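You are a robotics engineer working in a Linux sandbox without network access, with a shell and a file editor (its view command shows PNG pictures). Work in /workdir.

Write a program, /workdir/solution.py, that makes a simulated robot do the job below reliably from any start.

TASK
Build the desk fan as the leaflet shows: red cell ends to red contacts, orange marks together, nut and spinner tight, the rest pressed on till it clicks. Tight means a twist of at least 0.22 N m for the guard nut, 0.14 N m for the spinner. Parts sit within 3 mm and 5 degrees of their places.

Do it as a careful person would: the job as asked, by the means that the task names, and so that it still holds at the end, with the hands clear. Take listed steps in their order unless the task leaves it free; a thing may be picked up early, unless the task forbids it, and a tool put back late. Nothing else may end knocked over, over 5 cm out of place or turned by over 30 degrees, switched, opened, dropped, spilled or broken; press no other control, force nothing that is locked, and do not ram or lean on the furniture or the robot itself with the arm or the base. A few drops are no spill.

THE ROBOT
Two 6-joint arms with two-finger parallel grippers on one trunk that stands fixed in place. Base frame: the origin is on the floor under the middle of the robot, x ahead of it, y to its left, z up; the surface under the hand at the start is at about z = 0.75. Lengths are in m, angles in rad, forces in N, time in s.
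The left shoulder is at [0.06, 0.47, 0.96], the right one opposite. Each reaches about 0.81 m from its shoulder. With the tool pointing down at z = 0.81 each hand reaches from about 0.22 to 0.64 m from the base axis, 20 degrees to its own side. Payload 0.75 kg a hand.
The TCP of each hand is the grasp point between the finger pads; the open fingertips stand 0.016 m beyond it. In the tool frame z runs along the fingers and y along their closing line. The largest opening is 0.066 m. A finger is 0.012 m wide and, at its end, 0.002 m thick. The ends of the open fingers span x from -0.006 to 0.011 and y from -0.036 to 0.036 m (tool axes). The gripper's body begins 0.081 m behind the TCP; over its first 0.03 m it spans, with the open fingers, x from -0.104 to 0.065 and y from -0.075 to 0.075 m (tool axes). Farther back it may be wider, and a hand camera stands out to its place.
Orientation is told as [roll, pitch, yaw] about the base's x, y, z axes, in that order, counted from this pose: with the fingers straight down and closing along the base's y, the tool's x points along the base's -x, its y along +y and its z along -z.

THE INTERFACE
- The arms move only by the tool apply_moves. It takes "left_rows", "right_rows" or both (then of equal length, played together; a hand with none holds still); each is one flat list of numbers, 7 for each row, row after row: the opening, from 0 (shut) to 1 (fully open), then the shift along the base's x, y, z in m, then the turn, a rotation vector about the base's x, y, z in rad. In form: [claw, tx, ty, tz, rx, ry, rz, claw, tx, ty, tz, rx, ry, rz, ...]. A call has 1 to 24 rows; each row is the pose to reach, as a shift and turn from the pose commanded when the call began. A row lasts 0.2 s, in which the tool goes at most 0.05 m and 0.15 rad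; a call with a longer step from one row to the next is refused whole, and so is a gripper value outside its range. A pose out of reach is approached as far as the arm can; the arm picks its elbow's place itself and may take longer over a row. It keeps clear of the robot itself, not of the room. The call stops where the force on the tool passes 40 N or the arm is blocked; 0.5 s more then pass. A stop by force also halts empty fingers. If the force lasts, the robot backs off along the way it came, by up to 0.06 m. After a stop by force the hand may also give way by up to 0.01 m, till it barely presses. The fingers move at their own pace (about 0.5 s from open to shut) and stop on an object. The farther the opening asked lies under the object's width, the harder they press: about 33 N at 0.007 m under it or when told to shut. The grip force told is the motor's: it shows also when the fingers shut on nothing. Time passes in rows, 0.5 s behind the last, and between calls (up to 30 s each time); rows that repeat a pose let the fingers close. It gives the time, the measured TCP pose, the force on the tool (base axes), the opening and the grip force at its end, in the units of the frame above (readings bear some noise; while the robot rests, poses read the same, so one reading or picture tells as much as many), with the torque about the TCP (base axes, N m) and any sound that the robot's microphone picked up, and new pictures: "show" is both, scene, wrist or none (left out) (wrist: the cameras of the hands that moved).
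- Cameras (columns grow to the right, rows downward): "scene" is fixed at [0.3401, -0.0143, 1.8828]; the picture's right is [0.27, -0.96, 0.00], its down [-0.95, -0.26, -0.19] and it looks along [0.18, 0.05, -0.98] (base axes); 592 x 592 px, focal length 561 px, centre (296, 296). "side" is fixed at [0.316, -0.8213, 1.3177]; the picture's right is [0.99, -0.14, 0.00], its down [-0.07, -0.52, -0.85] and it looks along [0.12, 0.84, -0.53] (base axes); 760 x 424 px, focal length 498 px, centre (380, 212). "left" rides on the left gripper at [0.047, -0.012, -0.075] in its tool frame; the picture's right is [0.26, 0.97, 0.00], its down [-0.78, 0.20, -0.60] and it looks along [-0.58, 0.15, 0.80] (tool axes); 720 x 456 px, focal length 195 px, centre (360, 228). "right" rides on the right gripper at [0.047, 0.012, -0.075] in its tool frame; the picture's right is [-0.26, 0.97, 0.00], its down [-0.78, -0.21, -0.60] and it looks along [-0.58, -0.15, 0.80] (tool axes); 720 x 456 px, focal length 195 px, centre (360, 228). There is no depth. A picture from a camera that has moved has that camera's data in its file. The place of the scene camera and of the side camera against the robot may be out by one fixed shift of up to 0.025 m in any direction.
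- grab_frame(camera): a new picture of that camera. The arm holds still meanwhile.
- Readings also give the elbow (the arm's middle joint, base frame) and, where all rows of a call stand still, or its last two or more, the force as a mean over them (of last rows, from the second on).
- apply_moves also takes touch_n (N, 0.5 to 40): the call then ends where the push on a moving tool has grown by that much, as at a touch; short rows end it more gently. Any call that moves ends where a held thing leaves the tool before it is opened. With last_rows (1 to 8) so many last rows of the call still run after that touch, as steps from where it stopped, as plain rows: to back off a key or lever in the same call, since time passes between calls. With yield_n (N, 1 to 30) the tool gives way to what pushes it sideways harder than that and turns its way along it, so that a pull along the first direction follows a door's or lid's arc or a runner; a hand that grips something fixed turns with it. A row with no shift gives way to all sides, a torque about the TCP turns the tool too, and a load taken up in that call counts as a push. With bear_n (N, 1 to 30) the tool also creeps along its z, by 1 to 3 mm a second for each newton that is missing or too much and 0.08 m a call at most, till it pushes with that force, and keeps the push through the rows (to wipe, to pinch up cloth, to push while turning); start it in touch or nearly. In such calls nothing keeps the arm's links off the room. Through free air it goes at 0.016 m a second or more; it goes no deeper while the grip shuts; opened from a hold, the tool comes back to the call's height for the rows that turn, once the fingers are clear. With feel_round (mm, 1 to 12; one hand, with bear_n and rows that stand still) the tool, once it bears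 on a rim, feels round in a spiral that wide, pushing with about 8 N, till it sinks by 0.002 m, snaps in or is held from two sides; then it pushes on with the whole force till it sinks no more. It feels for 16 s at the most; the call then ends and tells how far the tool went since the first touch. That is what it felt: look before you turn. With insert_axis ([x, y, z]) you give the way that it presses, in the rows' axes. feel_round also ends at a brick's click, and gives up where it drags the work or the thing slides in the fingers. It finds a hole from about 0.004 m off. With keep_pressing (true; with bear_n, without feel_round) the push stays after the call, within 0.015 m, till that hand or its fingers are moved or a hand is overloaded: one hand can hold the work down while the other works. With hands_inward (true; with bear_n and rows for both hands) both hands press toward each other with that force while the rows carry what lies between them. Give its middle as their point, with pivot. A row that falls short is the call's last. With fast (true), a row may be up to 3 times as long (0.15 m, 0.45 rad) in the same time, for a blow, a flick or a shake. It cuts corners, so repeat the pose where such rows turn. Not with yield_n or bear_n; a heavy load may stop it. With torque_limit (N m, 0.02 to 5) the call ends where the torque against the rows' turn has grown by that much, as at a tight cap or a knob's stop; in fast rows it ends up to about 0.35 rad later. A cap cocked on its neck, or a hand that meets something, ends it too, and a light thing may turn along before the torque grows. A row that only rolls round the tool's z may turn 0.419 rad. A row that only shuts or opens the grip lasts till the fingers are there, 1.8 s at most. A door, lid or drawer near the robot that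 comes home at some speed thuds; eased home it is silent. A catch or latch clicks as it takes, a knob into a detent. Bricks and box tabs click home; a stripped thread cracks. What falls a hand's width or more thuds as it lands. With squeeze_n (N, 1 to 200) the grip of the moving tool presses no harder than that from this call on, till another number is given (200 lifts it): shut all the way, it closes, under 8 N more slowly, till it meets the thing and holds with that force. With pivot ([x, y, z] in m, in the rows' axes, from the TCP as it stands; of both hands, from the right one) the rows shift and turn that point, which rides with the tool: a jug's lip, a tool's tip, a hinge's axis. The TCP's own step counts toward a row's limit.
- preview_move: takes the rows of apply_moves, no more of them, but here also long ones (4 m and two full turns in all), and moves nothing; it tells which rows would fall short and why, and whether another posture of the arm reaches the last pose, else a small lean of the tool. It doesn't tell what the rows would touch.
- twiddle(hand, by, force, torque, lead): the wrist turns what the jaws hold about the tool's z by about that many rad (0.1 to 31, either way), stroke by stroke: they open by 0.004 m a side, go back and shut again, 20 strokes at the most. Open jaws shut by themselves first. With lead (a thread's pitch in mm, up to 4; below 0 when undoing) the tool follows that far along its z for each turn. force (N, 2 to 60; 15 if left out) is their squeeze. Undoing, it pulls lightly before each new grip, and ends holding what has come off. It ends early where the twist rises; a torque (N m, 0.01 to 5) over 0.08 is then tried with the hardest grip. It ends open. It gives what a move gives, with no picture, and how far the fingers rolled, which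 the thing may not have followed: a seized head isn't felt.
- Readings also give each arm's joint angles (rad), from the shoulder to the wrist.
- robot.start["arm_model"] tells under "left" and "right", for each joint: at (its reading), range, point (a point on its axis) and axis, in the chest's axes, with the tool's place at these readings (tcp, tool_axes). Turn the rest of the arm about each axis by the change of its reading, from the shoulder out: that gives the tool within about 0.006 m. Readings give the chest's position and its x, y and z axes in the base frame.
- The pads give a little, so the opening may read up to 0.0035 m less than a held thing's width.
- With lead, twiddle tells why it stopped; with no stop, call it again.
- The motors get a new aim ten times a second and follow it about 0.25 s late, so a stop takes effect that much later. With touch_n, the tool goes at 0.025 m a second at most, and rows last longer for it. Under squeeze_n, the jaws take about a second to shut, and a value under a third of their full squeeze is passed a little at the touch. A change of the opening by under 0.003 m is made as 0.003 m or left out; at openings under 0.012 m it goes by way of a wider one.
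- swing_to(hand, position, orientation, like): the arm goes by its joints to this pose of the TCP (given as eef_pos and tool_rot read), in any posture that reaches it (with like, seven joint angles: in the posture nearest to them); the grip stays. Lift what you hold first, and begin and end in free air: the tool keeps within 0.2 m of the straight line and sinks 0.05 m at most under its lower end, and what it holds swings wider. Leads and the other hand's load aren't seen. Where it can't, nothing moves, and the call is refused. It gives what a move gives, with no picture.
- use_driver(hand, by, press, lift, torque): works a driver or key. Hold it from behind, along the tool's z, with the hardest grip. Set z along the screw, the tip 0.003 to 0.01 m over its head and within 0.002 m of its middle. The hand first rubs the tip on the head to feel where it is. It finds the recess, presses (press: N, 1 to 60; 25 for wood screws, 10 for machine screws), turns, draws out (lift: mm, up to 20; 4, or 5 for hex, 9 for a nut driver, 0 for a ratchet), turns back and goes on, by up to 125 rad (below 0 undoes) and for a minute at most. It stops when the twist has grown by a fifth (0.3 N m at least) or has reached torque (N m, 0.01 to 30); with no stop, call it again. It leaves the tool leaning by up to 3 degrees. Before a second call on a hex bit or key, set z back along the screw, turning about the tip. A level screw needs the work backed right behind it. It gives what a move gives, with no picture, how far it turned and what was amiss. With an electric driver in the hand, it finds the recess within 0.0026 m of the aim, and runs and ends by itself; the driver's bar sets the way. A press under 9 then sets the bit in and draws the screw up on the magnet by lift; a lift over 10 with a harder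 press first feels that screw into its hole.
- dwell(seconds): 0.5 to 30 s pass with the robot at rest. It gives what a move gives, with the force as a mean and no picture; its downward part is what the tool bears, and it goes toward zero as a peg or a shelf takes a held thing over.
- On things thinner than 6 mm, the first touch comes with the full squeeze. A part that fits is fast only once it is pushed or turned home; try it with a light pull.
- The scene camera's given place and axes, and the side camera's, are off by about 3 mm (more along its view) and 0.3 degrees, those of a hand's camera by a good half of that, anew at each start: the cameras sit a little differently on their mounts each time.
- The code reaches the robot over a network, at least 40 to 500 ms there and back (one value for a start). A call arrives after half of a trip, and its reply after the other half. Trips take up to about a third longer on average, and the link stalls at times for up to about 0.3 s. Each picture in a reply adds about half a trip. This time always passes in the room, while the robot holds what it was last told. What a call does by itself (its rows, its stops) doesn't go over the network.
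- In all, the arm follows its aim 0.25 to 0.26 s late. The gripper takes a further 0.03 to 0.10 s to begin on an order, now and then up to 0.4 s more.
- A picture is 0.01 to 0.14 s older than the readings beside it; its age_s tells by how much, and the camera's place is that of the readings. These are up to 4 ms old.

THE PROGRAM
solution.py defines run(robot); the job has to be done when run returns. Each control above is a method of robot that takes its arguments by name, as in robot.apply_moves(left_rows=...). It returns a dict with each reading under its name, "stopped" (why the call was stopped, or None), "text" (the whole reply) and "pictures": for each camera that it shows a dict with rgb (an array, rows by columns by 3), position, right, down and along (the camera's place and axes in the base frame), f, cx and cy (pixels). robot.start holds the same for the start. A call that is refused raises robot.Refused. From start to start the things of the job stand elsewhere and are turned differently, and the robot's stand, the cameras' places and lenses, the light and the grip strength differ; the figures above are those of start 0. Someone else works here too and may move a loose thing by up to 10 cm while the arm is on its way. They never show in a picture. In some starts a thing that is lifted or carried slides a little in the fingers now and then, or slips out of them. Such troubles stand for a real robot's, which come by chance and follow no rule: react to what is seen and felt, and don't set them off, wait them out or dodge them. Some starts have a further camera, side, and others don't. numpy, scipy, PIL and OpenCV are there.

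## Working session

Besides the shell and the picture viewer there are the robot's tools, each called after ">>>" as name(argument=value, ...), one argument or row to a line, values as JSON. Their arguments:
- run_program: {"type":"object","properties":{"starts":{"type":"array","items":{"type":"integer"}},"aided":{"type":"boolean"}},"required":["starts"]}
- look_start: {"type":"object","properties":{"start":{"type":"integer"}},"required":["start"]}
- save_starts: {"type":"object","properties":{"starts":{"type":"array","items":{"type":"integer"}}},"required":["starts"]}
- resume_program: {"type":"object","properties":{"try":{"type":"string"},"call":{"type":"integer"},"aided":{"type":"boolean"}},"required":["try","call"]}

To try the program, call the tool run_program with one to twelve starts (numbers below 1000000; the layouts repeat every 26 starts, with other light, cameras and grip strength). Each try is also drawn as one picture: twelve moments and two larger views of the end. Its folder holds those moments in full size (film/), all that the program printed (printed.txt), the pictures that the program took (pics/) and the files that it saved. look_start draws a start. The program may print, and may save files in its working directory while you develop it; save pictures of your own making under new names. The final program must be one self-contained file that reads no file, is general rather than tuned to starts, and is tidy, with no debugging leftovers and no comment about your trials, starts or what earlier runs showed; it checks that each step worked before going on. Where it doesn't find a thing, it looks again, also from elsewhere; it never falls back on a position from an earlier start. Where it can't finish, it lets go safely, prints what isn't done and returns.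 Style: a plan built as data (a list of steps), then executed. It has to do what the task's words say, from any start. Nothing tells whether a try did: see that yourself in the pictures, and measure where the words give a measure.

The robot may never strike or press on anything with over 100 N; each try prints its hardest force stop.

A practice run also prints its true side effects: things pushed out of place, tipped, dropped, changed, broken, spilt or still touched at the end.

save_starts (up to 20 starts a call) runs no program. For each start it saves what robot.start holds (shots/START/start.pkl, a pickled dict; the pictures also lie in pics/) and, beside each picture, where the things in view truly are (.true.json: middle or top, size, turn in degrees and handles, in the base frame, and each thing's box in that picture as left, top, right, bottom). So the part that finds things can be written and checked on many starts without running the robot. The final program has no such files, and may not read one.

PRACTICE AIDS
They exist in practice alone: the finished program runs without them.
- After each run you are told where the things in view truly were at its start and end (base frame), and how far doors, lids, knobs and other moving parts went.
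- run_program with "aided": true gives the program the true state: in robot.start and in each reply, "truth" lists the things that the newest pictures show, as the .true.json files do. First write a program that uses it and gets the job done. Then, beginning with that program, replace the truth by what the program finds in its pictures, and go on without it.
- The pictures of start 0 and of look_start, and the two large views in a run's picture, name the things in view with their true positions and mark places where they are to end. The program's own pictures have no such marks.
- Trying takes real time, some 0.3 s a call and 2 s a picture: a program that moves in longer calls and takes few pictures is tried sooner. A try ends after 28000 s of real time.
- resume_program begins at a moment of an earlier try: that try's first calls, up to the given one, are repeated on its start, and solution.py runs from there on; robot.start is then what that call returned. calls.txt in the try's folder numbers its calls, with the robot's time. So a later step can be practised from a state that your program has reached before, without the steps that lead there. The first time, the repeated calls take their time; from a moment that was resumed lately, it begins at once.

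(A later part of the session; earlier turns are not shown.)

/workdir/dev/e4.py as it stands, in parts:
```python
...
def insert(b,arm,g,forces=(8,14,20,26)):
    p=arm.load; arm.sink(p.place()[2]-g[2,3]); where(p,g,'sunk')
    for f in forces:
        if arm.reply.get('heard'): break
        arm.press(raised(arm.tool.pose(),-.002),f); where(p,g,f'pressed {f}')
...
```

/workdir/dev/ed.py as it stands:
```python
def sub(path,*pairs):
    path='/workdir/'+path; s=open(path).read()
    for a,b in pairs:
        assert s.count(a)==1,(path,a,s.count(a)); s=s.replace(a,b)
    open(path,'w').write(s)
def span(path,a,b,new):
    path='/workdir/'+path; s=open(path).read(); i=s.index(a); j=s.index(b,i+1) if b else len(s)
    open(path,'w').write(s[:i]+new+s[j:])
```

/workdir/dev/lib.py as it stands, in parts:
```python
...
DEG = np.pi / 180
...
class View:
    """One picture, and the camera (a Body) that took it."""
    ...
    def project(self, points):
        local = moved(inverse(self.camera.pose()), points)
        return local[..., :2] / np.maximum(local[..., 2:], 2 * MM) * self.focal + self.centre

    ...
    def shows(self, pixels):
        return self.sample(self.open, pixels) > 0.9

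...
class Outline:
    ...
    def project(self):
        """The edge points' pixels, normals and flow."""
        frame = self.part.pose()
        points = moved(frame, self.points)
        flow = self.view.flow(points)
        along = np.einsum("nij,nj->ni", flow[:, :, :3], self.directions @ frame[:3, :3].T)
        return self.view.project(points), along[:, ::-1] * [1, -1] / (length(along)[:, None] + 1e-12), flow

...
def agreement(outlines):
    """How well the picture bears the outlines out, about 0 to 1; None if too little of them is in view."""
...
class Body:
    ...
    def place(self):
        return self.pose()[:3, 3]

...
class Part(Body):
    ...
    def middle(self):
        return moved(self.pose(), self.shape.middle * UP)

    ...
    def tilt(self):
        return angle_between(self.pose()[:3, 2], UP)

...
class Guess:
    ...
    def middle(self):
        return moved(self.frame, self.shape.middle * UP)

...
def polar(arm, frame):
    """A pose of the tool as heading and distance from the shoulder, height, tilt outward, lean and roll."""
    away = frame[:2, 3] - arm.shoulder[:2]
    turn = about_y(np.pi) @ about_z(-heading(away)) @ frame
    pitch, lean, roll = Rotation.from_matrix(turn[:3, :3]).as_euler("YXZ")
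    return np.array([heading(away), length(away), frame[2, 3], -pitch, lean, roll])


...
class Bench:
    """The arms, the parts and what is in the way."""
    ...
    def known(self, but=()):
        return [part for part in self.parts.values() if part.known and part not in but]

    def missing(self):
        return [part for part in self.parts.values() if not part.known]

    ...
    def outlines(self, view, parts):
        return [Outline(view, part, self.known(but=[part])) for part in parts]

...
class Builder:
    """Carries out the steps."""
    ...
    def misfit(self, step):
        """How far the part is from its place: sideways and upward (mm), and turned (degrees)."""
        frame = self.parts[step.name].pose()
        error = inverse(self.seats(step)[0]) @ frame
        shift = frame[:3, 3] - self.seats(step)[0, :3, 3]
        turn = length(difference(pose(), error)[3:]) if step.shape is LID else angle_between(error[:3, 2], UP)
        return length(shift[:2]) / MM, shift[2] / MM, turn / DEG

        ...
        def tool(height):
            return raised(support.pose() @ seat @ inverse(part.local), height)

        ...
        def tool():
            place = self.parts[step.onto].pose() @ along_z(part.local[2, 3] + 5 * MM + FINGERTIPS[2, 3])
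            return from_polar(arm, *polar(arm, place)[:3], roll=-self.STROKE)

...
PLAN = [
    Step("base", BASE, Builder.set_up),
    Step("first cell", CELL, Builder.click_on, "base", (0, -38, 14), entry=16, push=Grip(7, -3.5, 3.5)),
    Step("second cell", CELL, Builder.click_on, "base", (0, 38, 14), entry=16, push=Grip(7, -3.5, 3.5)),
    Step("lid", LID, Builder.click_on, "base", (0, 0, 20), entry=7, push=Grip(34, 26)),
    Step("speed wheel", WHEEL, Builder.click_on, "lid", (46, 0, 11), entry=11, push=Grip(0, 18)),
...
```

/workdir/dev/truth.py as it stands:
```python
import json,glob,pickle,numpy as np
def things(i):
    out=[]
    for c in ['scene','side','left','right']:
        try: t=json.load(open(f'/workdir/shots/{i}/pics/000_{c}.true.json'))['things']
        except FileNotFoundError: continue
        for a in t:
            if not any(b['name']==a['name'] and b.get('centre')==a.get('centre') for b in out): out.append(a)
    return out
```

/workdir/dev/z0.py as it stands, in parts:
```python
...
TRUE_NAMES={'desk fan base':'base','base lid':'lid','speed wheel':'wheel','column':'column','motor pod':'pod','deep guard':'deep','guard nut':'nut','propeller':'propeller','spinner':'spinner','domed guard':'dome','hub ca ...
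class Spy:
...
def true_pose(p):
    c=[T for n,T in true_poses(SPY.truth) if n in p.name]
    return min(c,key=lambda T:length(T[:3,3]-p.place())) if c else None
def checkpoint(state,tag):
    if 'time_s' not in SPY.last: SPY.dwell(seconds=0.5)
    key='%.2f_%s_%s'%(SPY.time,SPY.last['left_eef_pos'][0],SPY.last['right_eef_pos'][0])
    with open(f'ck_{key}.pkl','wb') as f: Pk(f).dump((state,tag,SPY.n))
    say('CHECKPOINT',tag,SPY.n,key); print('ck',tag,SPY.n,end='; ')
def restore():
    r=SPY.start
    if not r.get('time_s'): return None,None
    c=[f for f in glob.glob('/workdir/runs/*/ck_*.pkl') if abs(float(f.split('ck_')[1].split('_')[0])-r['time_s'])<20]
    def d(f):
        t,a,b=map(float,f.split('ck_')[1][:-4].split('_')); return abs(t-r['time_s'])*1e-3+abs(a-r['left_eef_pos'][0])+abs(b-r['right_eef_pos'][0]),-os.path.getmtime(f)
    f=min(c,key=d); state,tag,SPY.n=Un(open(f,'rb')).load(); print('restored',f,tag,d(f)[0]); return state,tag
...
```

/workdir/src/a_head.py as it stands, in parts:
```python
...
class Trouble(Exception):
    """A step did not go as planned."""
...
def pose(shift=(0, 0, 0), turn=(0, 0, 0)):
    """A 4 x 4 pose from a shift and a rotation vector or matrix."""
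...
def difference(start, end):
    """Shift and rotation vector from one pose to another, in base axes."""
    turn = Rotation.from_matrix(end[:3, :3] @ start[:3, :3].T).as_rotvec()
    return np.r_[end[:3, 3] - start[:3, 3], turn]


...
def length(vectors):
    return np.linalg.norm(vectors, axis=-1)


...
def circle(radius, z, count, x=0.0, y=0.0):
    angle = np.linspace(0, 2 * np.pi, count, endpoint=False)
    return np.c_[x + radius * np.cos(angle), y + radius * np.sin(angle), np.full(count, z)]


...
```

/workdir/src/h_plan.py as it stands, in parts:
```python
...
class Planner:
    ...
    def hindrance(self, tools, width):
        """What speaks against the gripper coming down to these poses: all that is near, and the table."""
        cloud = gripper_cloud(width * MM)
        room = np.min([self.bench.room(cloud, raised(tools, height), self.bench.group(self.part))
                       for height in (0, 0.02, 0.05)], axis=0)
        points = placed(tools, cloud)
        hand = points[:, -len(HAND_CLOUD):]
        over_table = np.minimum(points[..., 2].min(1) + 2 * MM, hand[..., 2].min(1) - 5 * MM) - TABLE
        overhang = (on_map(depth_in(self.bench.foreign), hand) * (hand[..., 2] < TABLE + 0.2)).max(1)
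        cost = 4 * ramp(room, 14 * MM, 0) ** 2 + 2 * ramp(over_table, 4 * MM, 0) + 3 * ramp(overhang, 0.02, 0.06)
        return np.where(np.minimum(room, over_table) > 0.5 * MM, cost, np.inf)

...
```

```bash
cd /workdir && cat src/i_skills.py; cat dev/z0.py; cat dev/build.py dev/L dev/S dev/M dev/t20.py
```

```text
# ---------------------------------------------------------------- the work

@dataclass(frozen=True)
class Step:
    """One step of the leaflet. Lengths are in mm.

    onto, seat: the part that takes it, and its place on that part; entry: how far
    over that place it meets the other part; push: where fingertips can press on it;
    thread: the length and pitch of its thread; twist: the torque (N m) that makes it tight.
    """
    name: str
    shape: Shape
    action: Callable
    onto: str = None
    seat: tuple = (0, 0, 0)
    entry: float = 0.0
    push: Grip = None
    thread: tuple = (0, 0)
    twist: float = 0.0


class Builder:
    """Carries out the steps."""

    FORCES = (12, 18, 23)
    STROKE = 2.65

    def __init__(self, robot, plan):
        self.plan = plan
        self.bench = Bench(robot, {step.name: step.shape for step in plan})
        self.parts = self.bench.parts
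        self.base = self.parts[plan[0].name]
        self.site = None

    # ------------------------------------------------------------ taking and putting

    def opening_at(self, part, tool):
        """The widest opening round the part that leaves the fingers room at this pose."""
        for margin in (14, 11, 8, 6):
            opening = min((GRIPS[part.shape].width + margin) * MM, FULL_OPENING)
            if self.bench.room(gripper_cloud(opening), [tool], self.bench.group(part))[0] > 2.5 * MM:
                break
        return opening

    def check_lying(self, arm, part):
        """Looks whether a loose part is where it should be."""
        view = self.bench.look(arm, part)
        upright = part.tilt() < 3 * DEG and part.place()[2] < TABLE + 3 * MM
        fit = self.bench.refit(view, part, ON_TABLE if upright else PROPPED)
        if (fit or 0) < FIT_ENOUGH or self.bench.likeness(view, part) < 0.45:
            part.lose()
            raise Trouble(f"the {part.name} is not where it was")

    def check_load(self, arm, view):
        """Sees how the load sits in the fingers."""
        if (self.bench.refit(view, arm.load, IN_HAND, arm.tool.pose() @ FINGERTIPS) or 0) < 0.25:
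            raise Trouble(f"the {arm.load.name} sits badly in the fingers")

    def take(self, part, carry):
        if np.isinf(carry.cost):
            raise Trouble(f"there is no way to get hold of the {part.name}")
        arm, grip, cloud = carry.arm, GRIPS[part.shape], part.shape.cloud
        wide = cloud[length(cloud[:, :2]) > (grip.aside + grip.width / 2 - 6) * MM]
        tool = part.pose() @ carry.hold
        clear = moved(part.pose(), wide)[:, 2].max() - moved(tool, gripper_cloud(0))[:, 2].min()
        arm.opening = FULL_OPENING
        self.bench.travel(arm, raised(tool, clear + 30 * MM))
        self.check_lying(arm, part)
        tool = part.pose() @ carry.hold
        arm.set_opening(self.opening_at(part, tool))
        arm.settle(raised(tool, clear + 3 * MM))
        arm.sink_to(tool[2, 3])
        arm.set_opening(0, squeeze_n=200)
        if not max(0.35 * grip.width, grip.width - 5) < arm.width / MM < grip.width + 4:
            raise Trouble(f"the fingers missed the {part.name}")
        local = inverse(arm.tool.pose()) @ part.pose()
        part.put(arm.tool, pose((0, -(local @ carry.hold @ FINGERTIPS)[1, 3], 0)) @ local)
        part.loosen(arm.tool.pose() @ FINGERTIPS, spread((0.8, 0.3, 0.8), 3 if grip.aside else 1))
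        arm.load, arm.load_width = part, arm.width
        self.bench.lift(arm, 30 * MM)
        self.check_load(arm, self.bench.look(arm, part))

    def release(self, arm, onto=None):
        """Lets the load go where it is and rises clear of it."""
        part, arm.load = arm.load, None
        arm.relax()
        part.attach(onto)
        arm.set_opening(self.opening_at(part, arm.tool.pose()))
        self.withdraw(arm, part)

    def withdraw(self, arm, part):
        tips = (arm.tool.pose() @ FINGERTIPS)[2, 3]
        self.bench.lift(arm, min(part.cloud()[:, 2].max() - tips, 40 * MM) + 25 * MM)
        arm.set_opening(FULL_OPENING)

    def put_down(self, arm, goal):
        part = arm.load
        self.bench.travel(arm, raised(goal @ inverse(part.local), 25 * MM))
        self.check_load(arm, self.bench.look(arm, part))
        tool = goal @ inverse(part.local)
        arm.settle(raised(tool, 6 * MM))
        arm.sink_to(tool[2, 3] - 1.5 * MM)
        landed = pose((*(part.middle() - moved(goal, part.shape.middle * UP))[:2], 0)) @ goal
        self.release(arm)
        part.put(None, landed)
        part.loosen(pose(part.middle()), 1.5 * ON_TABLE[0])
        self.check_lying(arm, part)

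    def shift(self, part, goals, costs):
        """Moves a part on the table to the best of these poses."""
        carry = Planner(self.bench, part).direct(goals, costs)
        self.take(part, carry)
        self.put_down(carry.arm, carry.goal)

    # ------------------------------------------------------------ the building site

    def height_of(self, step):
        below = [self.height_of(other) for other in self.plan if other.name == step.onto]
        return step.seat[2] * MM + sum(below)

    def keep_off(self, step):
        """How far from the fan's axis a part has to lie, to be out of the way and yet to be got at in its turn."""
        high = self.height_of(step) + step.shape.top > 60 * MM
        return (0.14 + step.shape.radius) if high else (0.1 + step.shape.extent)

    def in_the_way(self, site):
        return [step for step in self.plan[1:] for part in [self.parts[step.name]]
                if part.known and not part.parent and length(part.middle()[:2] - site) < self.keep_off(step)]

    def choose_site(self):
        """A place between the arms that both reach at the fan's full height, with little in the way."""
        middle = np.mean([arm.stand.place()[:2] for arm in self.bench.arms], axis=0)
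        sites = middle + [(x, y) for x in (0.245, 0.26, 0.275) for y in (-0.045, -0.03, -0.015)]
        reach = np.max([length(sites - arm.stand.place()[:2]) for arm in self.bench.arms], axis=0)
        costs = (40 * reach + [len(self.in_the_way(site)) for site in sites]
                 + 10 * ramp(on_map(depth_in(1 - self.bench.foreign), sites), 0.085, 0.06))
        return sites[costs.argmin()]

    def set_up(self, step):
        """Clears the site and sets the base there, turned to suit the parts that have to match its direction."""
        self.site = self.choose_site()
        for other in self.in_the_way(self.site):
            part = self.parts[other.name]
            self.shift(part, *Planner(self.bench, part).stations(self.site, self.keep_off(other)))
            self.bench.find(self.base)
        if self.in_the_way(self.site):
            raise Trouble("the site is not clear yet")
        goals, costs = pose((*self.site, TABLE)) @ spins(10), 0.0
        for other in self.plan:
            if other.shape in (CELL, LID) and self.parts[other.name].known:
                planner = Planner(self.bench, self.parts[other.name])
                seat = pose(np.multiply(other.seat, MM)) @ unturned(planner.part)
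                costs += np.min([(planner.taking(arm) + arm.strain(goals[:, None] @ seat @ planner.holds)).min(1, initial=12)
                                 for arm in self.bench.arms], axis=0)
        self.shift(self.base, goals, costs)

    # ------------------------------------------------------------ fitting a part

    def seats(self, step):
        """The poses in which the step's part is in its place."""
        seat = self.parts[step.onto].pose() @ pose(np.multiply(step.seat, MM))
        if step.shape is CELL:
            seat = seat @ about_y(np.pi / 2)
        return seat @ spins(360 if step.shape is LID else 10)

    def misfit(self, step):
        """How far the part is from its place: sideways and upward (mm), and turned (degrees)."""
        frame = self.parts[step.name].pose()
        error = inverse(self.seats(step)[0]) @ frame
        shift = frame[:3, 3] - self.seats(step)[0, :3, 3]
        turn = length(difference(pose(), error)[3:]) if step.shape is LID else angle_between(error[:3, 2], UP)
        return length(shift[:2]) / MM, shift[2] / MM, turn / DEG

    def look_at_fan(self, arm):
        view = self.bench.look(arm, self.base, arm.load)
        if arm.load:
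            self.check_load(arm, view)
        fit = self.bench.refit(view, self.base, ON_TABLE)
        if fit is not None and fit < FIT_ENOUGH:
            raise Trouble("the fan is not where it was")
        return view

    def inspect(self, arm, step):
        """Looks whether the part lies on its place, and tells how high over it. If not, it counts as loose."""
        part = self.parts[step.name]
        part.known = False
        try:
            view = self.bench.look(arm, self.base)
        finally:
            part.known = True
        self.base.loosen(self.base.pose(), ON_TABLE[0])
        part.loosen(pose(part.middle()), SEATED[0])
        self.bench.belief.absorb(self.bench.outlines(view, self.bench.group(self.base)))
        fit = self.bench.refit(view, part, SEATED)
        aside, height, turn = self.misfit(step)
        if (fit or 0) < 0.25:
            part.lose()
            raise Trouble(f"the {part.name} is not on its place")
        if aside > 3 or turn > (4 if step.shape is LID else 10) or height > step.thread[0] + 7:
            part.attach(None)
            raise Trouble(f"the {part.name} lies askew")
        return height

    def fetch(self, step):
        """Gets the part into a hand in a grip that suits its place."""
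        part = self.parts[step.name]
        for _ in range(4):
            carry = Planner(self.bench, part).toward(self.seats(step), self.base.place()[:2], self.keep_off(step))
            seat = inverse(self.parts[step.onto].pose()) @ carry.goal
            self.take(part, carry)
            if carry.last:
                return carry.arm, seat
            self.put_down(carry.arm, carry.goal)
        raise Trouble(f"no good grip on the {part.name} came about")

    def lay_on(self, step):
        """Brings the part onto its place, as far as it goes without force. The hand keeps hold of it."""
        part, support = self.parts[step.name], self.parts[step.onto]
        arm, seat = self.fetch(step)

        def tool(height):
            return raised(support.pose() @ seat @ inverse(part.local), height)

        top = max(other.cloud()[:, 2].max() for other in self.bench.group(self.base))
        hover = top - moved(support.pose() @ seat, part.shape.cloud)[:, 2].min() + 22 * MM
        if part.shape.radius > 25 * MM:
            self.bench.travel(arm, pose(0.06 * (tool(0)[:3, 0] - tool(0)[:3, 2]) * [1, 1, 0]) @ tool(hover), above=True)
            self.look_at_fan(arm)
        for _ in range(3):
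            self.bench.travel(arm, tool(hover))
            self.look_at_fan(arm)
            arm.settle(tool((step.entry + 3) * MM), within=0.9 * MM)
            arm.sounds.clear()
            arm.sink_to(tool(step.thread[0] * MM)[2, 3])
            if self.misfit(step)[1] < max(step.entry - 1, step.thread[0] + 2):
                return arm
            self.bench.lift(arm, 15 * MM)
        raise Trouble(f"the {part.name} does not go on")

    def press_home(self, arm, part):
        """Presses harder and harder till the part clicks, and then once more."""
        goal = raised(arm.tool.pose(), -2 * MM)
        for force in self.FORCES:
            arm.press(goal, force)
            goal[2, 3] = arm.tool.place()[2] - 2 * MM
            if arm.clicked():
                arm.press(goal, min(force + 3, 20))
                break

    def tamp(self, step):
        """Presses the part home with the fingertips."""
        part = self.parts[step.name]
        tilts = range(66, 115, 8) if step.shape is CELL else TILTS[:4]
        arm, hold = Planner(self.bench, part).reaching(step.push.holds(tilts, -8.5 * (step.shape is CELL)), step.push.width)
        arm.opening = FULL_OPENING
        self.bench.travel(arm, raised(part.pose() @ hold, 25 * MM))
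        self.inspect(arm, step)
        tool = part.pose() @ hold
        arm.set_opening(step.push.width * MM)
        arm.settle(raised(tool, 4 * MM))
        arm.sounds.clear()
        arm.sink_to(tool[2, 3])
        self.press_home(arm, part)
        arm.relax()
        self.withdraw(arm, part)
        return arm

    def make_fast(self, step):
        """From now on the part counts as sitting exactly in its place."""
        part, support = self.parts[step.name], self.parts[step.onto]
        seat = inverse(support.pose()) @ self.seats(step)[0]
        part.put(support, seat @ about_z(heading((inverse(seat) @ part.local)[:3, 0])))
        part.loosen(part.pose(), spread(0.3, 0.4))
        part.fast = True

    def click_on(self, step):
        part = self.parts[step.name]
        if not part.parent:
            arm = self.lay_on(step)
            if arm.tool.pose()[2, 2] < -np.cos(12 * DEG):
                self.press_home(arm, part)
            self.release(arm, self.parts[step.onto])
            if self.inspect(arm, step) < 2.5 and arm.clicked():
                return self.make_fast(step)
        arm = self.tamp(step)
        if self.inspect(arm, step) > (2.5 if arm.clicked() else 1.2):
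            raise Trouble(f"the {part.name} does not click home")
        return self.make_fast(step)

    def slip_on(self, step):
        """Puts on a part that a nut is going to hold."""
        arm = self.lay_on(step)
        if step.push and arm.tool.pose()[2, 2] < -np.cos(12 * DEG):
            arm.press(raised(arm.tool.pose(), -2 * MM), self.FORCES[1])
        self.release(arm, self.parts[step.onto])
        if self.inspect(arm, step) > 2.5:
            self.parts[step.name].attach(None)
            raise Trouble(f"the {step.name} sits too high")
        self.make_fast(step)

    # ------------------------------------------------------------ screwing

    def grip_on_axis(self, arm, step, squeeze):
        """Takes hold of a nut with the wrist rolled back and its axis on the thread's."""
        part, grip = self.parts[step.name], GRIPS[step.shape]

        def tool():
            place = self.parts[step.onto].pose() @ along_z(part.local[2, 3] + 5 * MM + FINGERTIPS[2, 3])
            return from_polar(arm, *polar(arm, place)[:3], roll=-self.STROKE)

        arm.set_opening((grip.width + 14) * MM)
        angles = arm.angles_for(raised(tool(), 12 * MM))
        arm.swing(arm.rest_command(angles) - play_of(angles) * [0, 1, 0, 0, 0, 0])
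        part.loosen(part.pose(), spread((0, 0, 0.5), 0))
        self.look_at_fan(arm)
        arm.settle(tool())
        arm.set_opening(0, squeeze_n=squeeze)
        if abs(arm.width / MM - grip.width) > 5:
            raise Trouble(f"the fingers missed the {part.name}")

    def tighten(self, arm, twist):
        """Turns on in small steps, pressing the fan onto the table, till the torque is well over `twist`."""
        arm.set_opening(0, squeeze_n=200)
        arm.bear(9)
        slack = 0
        while arm.command[5] < self.STROKE and slack < 4:
            arm.send([arm.command + [0, 0, 0, 0, 0, 6 * DEG]] * 2)
            torque = arm.reply[arm.hand + "_ft_torque"][2]
            if torque > 1.4 * twist + 0.17:
                return True
            slack = slack + 1 if torque < 0.13 else 0
        return False

    def screw_on(self, step):
        part, (thread, pitch) = self.parts[step.name], step.thread
        if not part.parent:
            arm = self.lay_on(step)
            arm.press(raised(arm.tool.pose(), -2 * MM), 2)
            self.release(arm, self.parts[step.onto])
            self.inspect(arm, step)
        arm, hold = Planner(self.bench, part).reaching(GRIPS[step.shape].holds([0]), GRIPS[step.shape].width)
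        self.bench.travel(arm, raised(part.pose() @ hold, 25 * MM))
        for _ in range(int(thread / pitch * np.pi / self.STROKE) + 5):
            self.grip_on_axis(arm, step, 15)
            arm.bear(2)
            rolls = np.linspace(arm.command[5], self.STROKE, 15)[1:]
            free = arm.send([np.r_[arm.command[:5], roll] for roll in rolls], torque_limit=0.12)
            turns = (arm.joints.angles[5] + self.STROKE) / (2 * np.pi)
            part.local = along_z(max(part.local[2, 3] - turns * pitch * MM, step.seat[2] * MM))
            if not free and self.tighten(arm, step.twist):
                break
        else:
            raise Trouble(f"the {part.name} does not get tight")
        arm.bear(0)
        arm.set_opening(self.opening_at(part, arm.tool.pose()))
        self.withdraw(arm, part)
        if self.inspect(arm, step) > 2.5:
            raise Trouble(f"the {part.name} is jammed")
        self.make_fast(step)

    # ------------------------------------------------------------ the whole job

    def let_go(self, arm):
        """Sets down whatever the hand holds, and draws it clear."""
        if arm.load:
            part = arm.load
            stations, costs = Planner(self.bench, part).stations(self.site, 0.14 + part.shape.radius)
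            tools = stations @ inverse(part.local)
            tool = tools[np.argmin(arm.strain(tools) + costs)]
            self.bench.travel(arm, raised(tool, 10 * MM))
            arm.sink_to(tool[2, 3])
            self.release(arm)
            part.lose()
        elif arm.tool.place()[2] < 1.0:
            arm.relax()
            arm.set_opening(arm.width + 10 * MM)
            self.bench.lift(arm, 50 * MM)

    def carry_out(self, step):
        """Tries a step till it has worked, each time from what is seen then."""
        for attempt in range(7):
            try:
                if attempt:
                    for arm in self.bench.arms:
                        self.let_go(arm)
                        self.bench.park(arm)
                self.bench.find(self.parts[step.name])
                step.action(self, step)
                return True
            except (Trouble, self.bench.robot.Refused) as trouble:
                print(f"{step.name}: {trouble}")
        return False

    def finish(self):
        for arm in self.bench.arms:
            for action in (self.let_go, self.bench.park):
                try:
                    action(arm)
                except (Trouble, self.bench.robot.Refused) as trouble:
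                    print(f"{arm.hand} arm: {trouble}")


def unturned(part):
    """The part's attitude as it would be if it pointed along x."""
    frame = pose(turn=part.pose()[:3, :3])
    return about_z(-heading(frame[:3, 2 if part.shape is CELL else 0])) @ frame


PLAN = [
    Step("base", BASE, Builder.set_up),
    Step("first cell", CELL, Builder.click_on, "base", (0, -38, 14), entry=16, push=Grip(7, -3.5, 3.5)),
    Step("second cell", CELL, Builder.click_on, "base", (0, 38, 14), entry=16, push=Grip(7, -3.5, 3.5)),
    Step("lid", LID, Builder.click_on, "base", (0, 0, 20), entry=7, push=Grip(34, 26)),
    Step("speed wheel", WHEEL, Builder.click_on, "lid", (46, 0, 11), entry=11, push=Grip(0, 18)),
    Step("column", COLUMN, Builder.click_on, "lid", (0, 0, -15), entry=42, push=Grip(0, 86)),
    Step("motor pod", POD, Builder.click_on, "column", (0, 0, 74), entry=13, push=Grip(38, 44)),
    Step("deep guard", GUARD, Builder.slip_on, "motor pod", (0, 0, 44), entry=21),
    Step("guard nut", NUT, Builder.screw_on, "motor pod", (0, 0, 47), entry=17, thread=(8, 1.25), twist=0.22),
    Step("propeller", PROPELLER, Builder.slip_on, "motor pod", (0, 0, 66), entry=35, push=Grip(22, 23)),
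    Step("spinner", SPINNER, Builder.screw_on, "motor pod", (0, 0, 91), entry=10, thread=(7, 1.1), twist=0.14),
    Step("domed guard", DOME, Builder.click_on, "deep guard", (0, 0, 38.5), entry=7, push=Grip(33, 42)),
    Step("hub cap", CAP, Builder.click_on, "domed guard", (0, 0, 35), entry=8, push=Grip(0, 18)),
]


def run(robot):
    builder = Builder(robot, PLAN)
    steps = list(PLAN)
    try:
        builder.bench.survey()
        while steps and builder.carry_out(steps[0]):
            steps.pop(0)
    finally:
        builder.finish()
        print("Not done: " + ", ".join(step.name for step in steps) if steps else "The fan is built.")
# ======== dev harness
import pickle, time, os, glob, json, sys, traceback
np.set_printoptions(precision=1, suppress=True, linewidth=200)
TRUE_NAMES={'desk fan base':'base','base lid':'lid','speed wheel':'wheel','column':'column','motor pod':'pod','deep guard':'deep','guard nut':'nut','propeller':'propeller','spinner':'spinner','domed guard':'dome','hub cap':'cap','battery cell':'cell'}
class Spy:
    def __init__(s, robot): s.robot=robot; s.start=robot.start; s.truth=robot.start.get('truth'); s.n=0; s.f=open('log.txt','w'); s.time=robot.start.get('time_s'); s.last=robot.start; s.np=0
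    def __getattr__(s, name):
        if name.startswith('__'): raise AttributeError(name)
        f=getattr(s.robot,name)
        if name=='Refused': return f
        def g(**k):
            t=time.time(); r=f(**k); s.n+=1
            if r.get('truth'): s.truth=r['truth']
            if 'time_s' in r: s.time=r['time_s']
            hs=[h for h in('left','right') if h+'_rows' in k or k.get('hand')==h]
            a={x:(v if 'rows' not in x or x=='last_rows' else (len(v)//7,(np.array(v[-7:])*[66,1e3,1e3,1e3,57.3,57.3,57.3]).round(1).tolist())) for x,v in k.items() if x not in('like','orientation','position','hand')}
            std=('pictures','truth','text','time_s','chest','eef_pos','tool_rot','_force','torque','gripper_width','joint angles','elbow','joints allow','taken','mean force')
            line=f"{s.n} t={s.time} {name.replace('apply_moves','')} "+' '.join(f'{x[:1] if x.endswith("t_rows") else x}={v}' for x,v in a.items()).replace(', ',',')+' ->' 
            if name!='preview_move':
                for h in hs: line+=f" p={(np.array(r[h+'_eef_pos'])*1e3).round(1).tolist()} F={r[h+'_force']} Mz={r[h+'_ft_torque'][2]} w={r[h+'_gripper_width']*1e3:.1f} g={r[h+'_finger_force']}"
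            else: line+=r['text']
            line+=' '+str({x:(v.replace('the force on the tool changed by as much as was asked','TOUCH').replace('(the readings are from after the stop); the commanded pose is now the measured one','c=m') if isinstance(v,str) else v) for x,v in r.items() if v is not None and not any(q in x for q in std+('stopped in','stops so far'))} or '')+f" [{time.time()-t:.1f}s]"
            s.say(line); s.last=r
            if 'left the tool' in (r.get('stopped') or '') and STRICT: raise Trouble('slip')
            return r
        return g
    def say(s,*a): print(*a,file=s.f,flush=True)
SPY=None; STRICT=True
def say(*a): SPY.say('  #',*a)
def mmdeg(d): return np.asarray(d)*np.r_[[1e3]*3,[57.3]*3]
def overlay(bench,view,s=2):
    im=cv2.resize(np.clip(view.image,0,255).astype(np.uint8),None,fx=s,fy=s,interpolation=cv2.INTER_CUBIC); txt=[]
    for p in bench.known():
        o=bench.outline(view,p)
        if len(o.points)<3: continue
        u=o.project()[0]; u=u[view.shows(u)]; ag=o.agreement()
        if ag is not None: txt.append(f'{p.name}:{ag:.2f}')
        for q in (u+.5)*s-.5: cv2.circle(im,tuple(np.round(q*8).astype(int)),5,(255,0,255),-1,cv2.LINE_AA,3)
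    return (im[::-1,::-1] if view.camera.parent else im),txt
class Pk(pickle.Pickler):
    def persistent_id(s,o):
        if isinstance(o,Spy): return 'robot'
        if isinstance(o,(type,Shape)):
            for k,v in globals().items():
                if v is o and (isinstance(o,Shape) or o.__module__==Spy.__module__): return k
class Un(pickle.Unpickler):
    def persistent_load(s,k): return SPY if k=='robot' else globals()[k]
def snap(bench,view,tag=''):
    im,txt=overlay(bench,view); cv2.imwrite(f'v{SPY.n:04d}.jpg',im[...,::-1],[1,85]); say('look',tag,' '.join(txt))
_look=Bench.look
def look(self,arm,*unsure,**k):
    with open(f'b{SPY.n+1:04d}.pkl','wb') as f: Pk(f).dump(self)
    before=[p.pose() for p in unsure]; T=arm.tool.pose()
    v=_look(self,arm,*unsure,**k); snap(self,v)
    say('  tool moved',mmdeg(difference(T,arm.tool.pose())),*[f'{p.name} {mmdeg(difference(b,p.pose()))}' for p,b in zip(unsure,before)])
    if SPY.truth and unsure:
        say('  vs truth',*[f'{p.name}{(p.place()-t[:3,3])*1e3}' for p in unsure for t in [true_pose(p)] if t is not None],*[f"{a['centre']} z{a['foot_top_z']} y{a['yaw']} t{a.get('tilt')}" for a in SPY.truth for p in unsure if TRUE_NAMES.get(a['name'],'?') in p.name and length(p.place()-a['centre'])<.06])
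    return v
Bench.look=look
def true_poses(tl):
    out=[]
    for a in tl:
        n=TRUE_NAMES.get(a['name'])
        if not n or 'centre' not in a: continue
        T=pose((*a['centre'][:2],a['foot_top_z'][0]),UP*a.get('yaw',0)*DEG)
        if n=='cell': T[2,3]=a['centre'][2]; T=T@about_y(np.pi/2)
        if n in('base','lid'): T=T@pose((0,1.5*MM,0))
        out.append((n,T))
    return out
def true_pose(p):
    c=[T for n,T in true_poses(SPY.truth) if n in p.name]
    return min(c,key=lambda T:length(T[:3,3]-p.place())) if c else None
def checkpoint(state,tag):
    if 'time_s' not in SPY.last: SPY.dwell(seconds=0.5)
    key='%.2f_%s_%s'%(SPY.time,SPY.last['left_eef_pos'][0],SPY.last['right_eef_pos'][0])
    with open(f'ck_{key}.pkl','wb') as f: Pk(f).dump((state,tag,SPY.n))
    say('CHECKPOINT',tag,SPY.n,key); print('ck',tag,SPY.n,end='; ')
def restore():
    r=SPY.start
    if not r.get('time_s'): return None,None
    c=[f for f in glob.glob('/workdir/runs/*/ck_*.pkl') if abs(float(f.split('ck_')[1].split('_')[0])-r['time_s'])<20]
    def d(f):
        t,a,b=map(float,f.split('ck_')[1][:-4].split('_')); return abs(t-r['time_s'])*1e-3+abs(a-r['left_eef_pos'][0])+abs(b-r['right_eef_pos'][0]),-os.path.getmtime(f)
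    f=min(c,key=d); state,tag,SPY.n=Un(open(f,'rb')).load(); print('restored',f,tag,d(f)[0]); return state,tag
def run(robot):
    global SPY
    SPY=Spy(robot)
    try: main(SPY)
    except Exception: print(traceback.format_exc()[-900:])
import sys,glob
# build.py [extra dev files...] : concatenates src/*.py (+extras) into solution.py and dev/lib.py
src='\n\n'.join(open(f).read() for f in sorted(glob.glob('/workdir/src/*.py')))
open('/workdir/dev/lib.py','w').write(src)
if sys.argv[1:]!=['lib']:
    open('/workdir/solution.py','w').write('\n\n'.join([src]+[open('/workdir/dev/'+f).read() for f in sys.argv[1:]]))
#!/bin/bash
# L [run glob] : log of the newest (or given) run
d=$(ls -d /workdir/runs/${1}* | tail -1); echo $d; cut -c1-${W:-260} $d/log.txt | grep -v grab_frame
#!/bin/bash
W=${W:-220} /workdir/dev/L $1 | grep -E 'miss cl|AT|TAKE|heard|stopped|CHECK|truth|ON BASE|@'
#!/usr/bin/env python
# M run n1 n2 ... : mosaic of look overlays (centre crop; 'f' prefix = full)
import sys,glob,cv2; sys.path.insert(0,'/workdir/dev'); from v import mosaic
d=sorted(glob.glob('/workdir/runs/'+sys.argv[1].replace('-','')+'*'))[-1]; ims=[]
ns=sys.argv[2:] or [f[-8:-4] for f in sorted(glob.glob(d+'/v*.jpg'))][-6:]
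for n in ns:
    im=cv2.imread(f"{d}/v{int(n.lstrip('f')):04d}.jpg")[...,::-1]
    ims.append(im[270:830,370:1070] if n[0]!='f' and im.shape[1]==1440 else cv2.resize(im,None,fx=700/im.shape[1],fy=700/im.shape[1],interpolation=cv2.INTER_AREA) if len(ns)>1 else im)
mosaic(ims,2 if len(ims) in(2,4) else min(3,len(ims)),labels=ns)
import sys,time; sys.path.insert(0,'dev')
from truth import *; from lib import *
np.set_printoptions(precision=1,suppress=True,linewidth=200)
z=open('dev/z0.py').read(); exec(z[z.index('TRUE_NAMES'):z.index('class Spy')]); exec(z[z.index('def true_poses'):z.index('def true_pose(')])
class Fake:
    def grab_frame(s,camera): return s.start
def d(arm,T): v=polar(arm,T); return f"{v[1]*100:.0f}/{v[3]/DEG:.0f}/{v[4]/DEG:.0f}/{v[5]/DEG:.0f}".replace('-0','0')
class B(Builder):
    def take(s,p,c):
        s.p=p
        if c.cost>2 or not c.last or len(sys.argv)>2: s.txt+=f" {p.name.split()[0 if p.name.endswith('guard') else -1][:4]}{'' if c.last else '*'} {c.arm.hand[0]}{c.cost:.1f} {d(c.arm,p.pose()@c.hold)}>{d(c.arm,c.goal@c.hold)};"
    def put_down(s,arm,g): s.p.put(None,g); s.n+=1
for i in eval(sys.argv[1]):
    R=Fake(); R.start=pickle.load(open(f'shots/{i}/start.pkl','rb')); w=B(R,PLAN); b=w.bench; w.txt=''; w.n=0; t0=time.time()
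    for n,T in true_poses(things(i)):
        p=[p for p in b.missing() if n in p.name][0]; p.put(None,T); p.known=True
    v=View(R.start['pictures']['scene'],b.camera); v.open*=v.outside(c for a in b.arms for c in a.clouds())
    seen=from_above(v,cv2.erode(v.outside(p.cloud() for p in b.known()),np.ones((19,19))),TABLE)>.9
    b.foreign=cv2.morphologyEx(np.uint8(seen&(from_above(v,v.paint('green'),TABLE)<.5)),cv2.MORPH_OPEN,np.ones((4,4)))
    w.set_up.__func__; b.find=lambda p:0; w.set_up(PLAN[0])
    for st in PLAN[1:]:
        try: arm,seat=w.fetch(st)
        except Trouble as e: w.txt+=str(e); continue
        b.parts[st.name].put(b.parts[st.onto],seat)
    print(i,w.site*100,w.n,w.txt,round(time.time()-t0))
```

```bash
cd /workdir && cat > /tmp/p.py <<'EOF'
import sys; sys.path.insert(0,'dev')
from ed import *
span('dev/z0.py',"SPY=None; STRICT=True","def true_poses", '''SPY=None; STRICT=False
def say(*a): SPY.say('  #',*a)
def tell(*a): SPY.say('  @',SPY.n,*a)
def mmdeg(d): return np.asarray(d)*np.r_[[1e3]*3,[57.3]*3]
def overlay(bench,view,s=2):
    im=cv2.resize(np.clip(view.image,0,255).astype(np.uint8),None,fx=s,fy=s,interpolation=cv2.INTER_CUBIC); txt=[]
    for o in bench.outlines(view,bench.known()):
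        if len(o.points)<3: continue
        u=o.project()[0]; u=u[view.shows(u)]; ag=agreement([o])
        if ag is not None: txt.append(f'{short(o.part.name)}:{ag*100:.0f}')
        for q in (u+.5)*s-.5: cv2.circle(im,tuple(np.round(q*8).astype(int)),5,(255,0,255),-1,cv2.LINE_AA,3)
    return (im[::-1,::-1] if view.camera.parent else im),txt
def short(n): return {'first cell':'cell1','second cell':'cell2','deep guard':'deep','domed guard':'dome','propeller':'prop'}.get(n,n.split()[-1])
class Pk(pickle.Pickler):
    def persistent_id(s,o):
        if isinstance(o,Spy): return 'robot'
        if o is PLAN: return 'PLAN'
        if isinstance(o,(type,Shape)):
            for k,v in globals().items():
                if v is o and (isinstance(o,Shape) or o.__module__==Spy.__module__): return k
class Un(pickle.Unpickler):
    def persistent_load(s,k): return SPY if k=='robot' else globals()[k]
PENDING=[]
def flush():
    while PENDING:
        bench,view,n=PENDING.pop(); im,txt=overlay(bench,view); cv2.imwrite(f'v{n:04d}.jpg',im[...,::-1],[1,85]); say('look',n,' '.join(txt))
def wrap(cls,name,after=None,before=None):
    f=getattr(cls,name)
    def g(*a,**k):
        c=before(*a,**k) if before else None
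        r=f(*a,**k)
        if after: after(r,c,*a,**k)
        return r
    setattr(cls,name,g)
def dump(bench):
    with open(f'b{SPY.n+1:04d}.pkl','wb') as f: Pk(f).dump(bench)
_vi=View.__init__
def vi(s,p,c):
    _vi(s,p,c)
    if BUILDER: PENDING.append((BUILDER[0].bench,s,SPY.n))
View.__init__=vi; BUILDER=[]
wrap(Bench,'look',lambda r,c,s,arm,*u,**k: say('  tool moved',mmdeg(difference(c,arm.tool.pose()))),lambda s,arm,*u,**k:(dump(s),arm.tool.pose())[1])
wrap(Bench,'overview',lambda r,c,s,*a,**k: (c!=s.missing() or c) and tell('overview missing',[short(p.name) for p in c][:4],'->',[short(p.name) for p in s.missing()]),lambda s,*a,**k:(dump(s),s.missing())[1])
def vs(p):
    t=true_pose(p) if SPY.truth else None
    return '' if t is None else (p.place()-t[:3,3])*1e3
def rel(p,q):
    a,b=vs(p),vs(q)
    return '' if isinstance(a,str) or isinstance(b,str) else a-b
def ttilt(p): return [(a.get('tilt',0),a['yaw']) for a in SPY.truth or [] if TRUE_NAMES.get(a['name'],'?') in p.name and length(p.middle()-a['centre'])<.03]
def after_refit(r,c,s,view,part,*a,**k):
    d=mmdeg(difference(c,part.pose())); (tell if (r or 0)<.4 or abs(d).max()>4 else say)('refit',short(part.name),r and round(r,2),d,'vs truth',vs(part))
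wrap(Bench,'refit',after_refit,lambda s,view,part,*a,**k:part.pose())
wrap(Bench,'adopt',lambda r,c,s,view,part,guess:(tell if part.strayed or view.camera.parent else say)('adopt',short(part.name),round(guess.score,2),part.place()*1e3,'tilt %.0f'%(part.tilt()/DEG),vs(part),ttilt(part)))
def pol(arm,T): v=polar(arm,T); return f"{v[1]*100:.0f}/{v[3]/DEG:.0f}/{v[4]/DEG:.0f}/{v[5]/DEG:.0f}".replace('-0','0')
wrap(Builder,'take',None,lambda s,p,c,*a,**k:tell('take',short(p.name),c.arm.hand[0],'' if c.last else 'RELAY','%.1f'%c.cost,pol(c.arm,p.pose()@c.hold),'>',pol(c.arm,c.goal@c.hold)))
def after_inspect(r,c,s,arm,step):
    p=s.parts[step.name]; tell('inspect',short(p.name),np.array(s.misfit(step)),'err',rel(p,s.parts[step.onto]),arm.sounds)
wrap(Builder,'inspect',after_inspect)
wrap(Builder,'tamp',None,lambda s,step:tell('tamp'))
wrap(Builder,'tighten',lambda r,c,s,arm,*a:tell('tighten',r,arm.reply[arm.hand+'_ft_torque'][2]))
wrap(Builder,'lay_on',lambda r,c,s,step:tell('laid',np.array(s.misfit(step))))
wrap(Builder,'look_at_fan',lambda r,c,s,arm:arm.load and SPY.truth and tell('hover err',rel(arm.load,s.base),ttilt(arm.load)))
wrap(Arm,'settle',lambda r,c,s,goal,**k:say('settled',mmdeg(difference(goal,s.tool.pose()))))
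wrap(Builder,'carry_out',None,lambda s,step:checkpoint(s,step.name))
_ti=Trouble.__init__
def ti(s,*a): _ti(s,*a); tell('TROUBLE',*a)
Trouble.__init__=ti
_bi=Builder.__init__
def bi(s,robot,plan):
    state,tag=restore()
    if state is None: _bi(s,robot,plan)
    else:
        vars(s).update(vars(state)); k=[p.name for p in PLAN].index(tag); co=Builder.carry_out; Bench.survey=lambda s:None; done=PLAN[:k]
        Builder.carry_out=lambda s,step: (done.remove(step) or True) if step in done else co(s,step)
    BUILDER.append(s)
Builder.__init__=bi
STOP_AT=None
''')
span('dev/z0.py',"def checkpoint","def restore",'''def checkpoint(state,tag):
    if 'time_s' not in SPY.last: SPY.dwell(seconds=0.5)
    key='%.2f_%s_%s'%(SPY.time,SPY.last['left_eef_pos'][0],SPY.last['right_eef_pos'][0])
    with open(f'ck_{key}.pkl','wb') as f: Pk(f).dump((state,tag,SPY.n))
    tell('==',tag,'t=%.0f'%SPY.time)
    if tag==STOP_AT: raise SystemError('stop')
''')
span('dev/z0.py',"def run(robot):",None,'''_run=run
def run(robot):
    global SPY
    SPY=Spy(robot); t=time.time(),time.process_time()
    try: _run(SPY)
    except Exception: print(traceback.format_exc()[-700:])
    flush(); print('calls',SPY.n,'sim',SPY.time,'wall %.0f cpu %.0f'%(time.time()-t[0],time.process_time()-t[1]))
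''')
sub('dev/z0.py',("            t=time.time(); r=f(**k); s.n+=1","""            flush(); t=time.time()
            try: r=f(**k)
            except s.robot.Refused as e: tell('REFUSED',name,e); raise
            s.n+=1"""))
sub('src/h_plan.py',("TABLE + 0.2)","TABLE + 0.13)"))
EOF
python /tmp/p.py && cat dev/ed.py && cat > dev/S <<'EOF'
#!/bin/bash
# S run : summary lines
for d in $(ls -d /workdir/runs/${1}*); do echo; echo "#### $d"; grep '  @ ' $d/log.txt | grep -E "${2:-.}" | sed 's/  @ //; s/  */ /g; s/\[ /[/g; s/ \]/]/g' | cut -c1-${W:-160} | tr '\n' '|' | sed 's/|\([0-9]* ==\)/\n\1/g'; done
EOF
python dev/build.py z0.py && python -c "import solution" && time python dev/t20.py "[3,4,8,22]"
```

```text
def sub(path,*pairs):
    path='/workdir/'+path; s=open(path).read()
    for a,b in pairs:
        assert s.count(a)==1,(path,a,s.count(a)); s=s.replace(a,b)
    open(path,'w').write(s)
def span(path,a,b,new):
    path='/workdir/'+path; s=open(path).read(); i=s.index(a); j=s.index(b,i+1) if b else len(s)
    open(path,'w').write(s[:i]+new+s[j:])
3 [32.  -1.5] 2  base r7.0 53/0/0/-9>50/0/0/-23; cell l3.0 41/0/0/9>51/0/0/77; cell r9.1 66/30/3/-84>51/-3/10/-163; whee l2.1 43/8/0/-4>56/8/-2/-16; pod r4.2 69/40/-2/-3>52/8/39/78; deep l2.7 65/31/10/16>54/32/0/0; nut r2.2 44/0/0/2>53/0/0/0; prop r2.5 65/32/-2/-3>52/32/0/0; cap l4.7 36/8/-1/-4>55/8/0/-2; 4
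4 [30.5 -1.5] 3  base r4.5 59/4/7/62>46/4/7/57; cell l2.9 44/0/0/9>54/0/0/3; cell l4.6 32/-5/8/-147>55/0/0/11; whee l2.6 39/8/0/-1>59/8/-1/-4; colu l8.6 74/48/-3/-3>54/14/47/72; nut r2.1 32/0/0/-3>52/0/0/2; cap l4.4 46/8/0/1>54/8/0/-3; 3
8 [30.5 -1.5] 2  base r4.6 42/0/0/-32>49/0/0/25; cell l4.5 37/0/0/0>58/0/0/-112; cell r3.5 57/4/9/-22>53/0/0/16; lid l2.5 62/16/4/13>54/5/-15/-73; colu l7.2 72/48/2/2>54/14/47/72; nut r2.1 40/0/0/-1>52/0/0/2; cap r4.1 28/0/0/-5>52/0/0/2; 4
22 [30.5 -1.5] 2  base r6.6 64/22/10/24>48/22/10/23; cell l2.9 45/0/0/7>54/0/0/3; cell l3.8 38/-3/8/110>55/8/1/11; lid l2.2 61/16/3/11>54/7/-14/-62; whee l2.6 50/8/0/1>59/8/-1/-4; colu r10.0 75/56/-2/-1>52/1/-56/-89; deep l2.3 63/22/10/23>54/24/0/-1; nut r2.1 49/0/0/1>52/0/0/2; prop r3.5 68/32/-2/-4>51/32/1/1; cap l4.4 43/8/0/1>54/8/0/-3; 3
real	0m15.328s
user	0m16.403s
sys	0m0.401s
```

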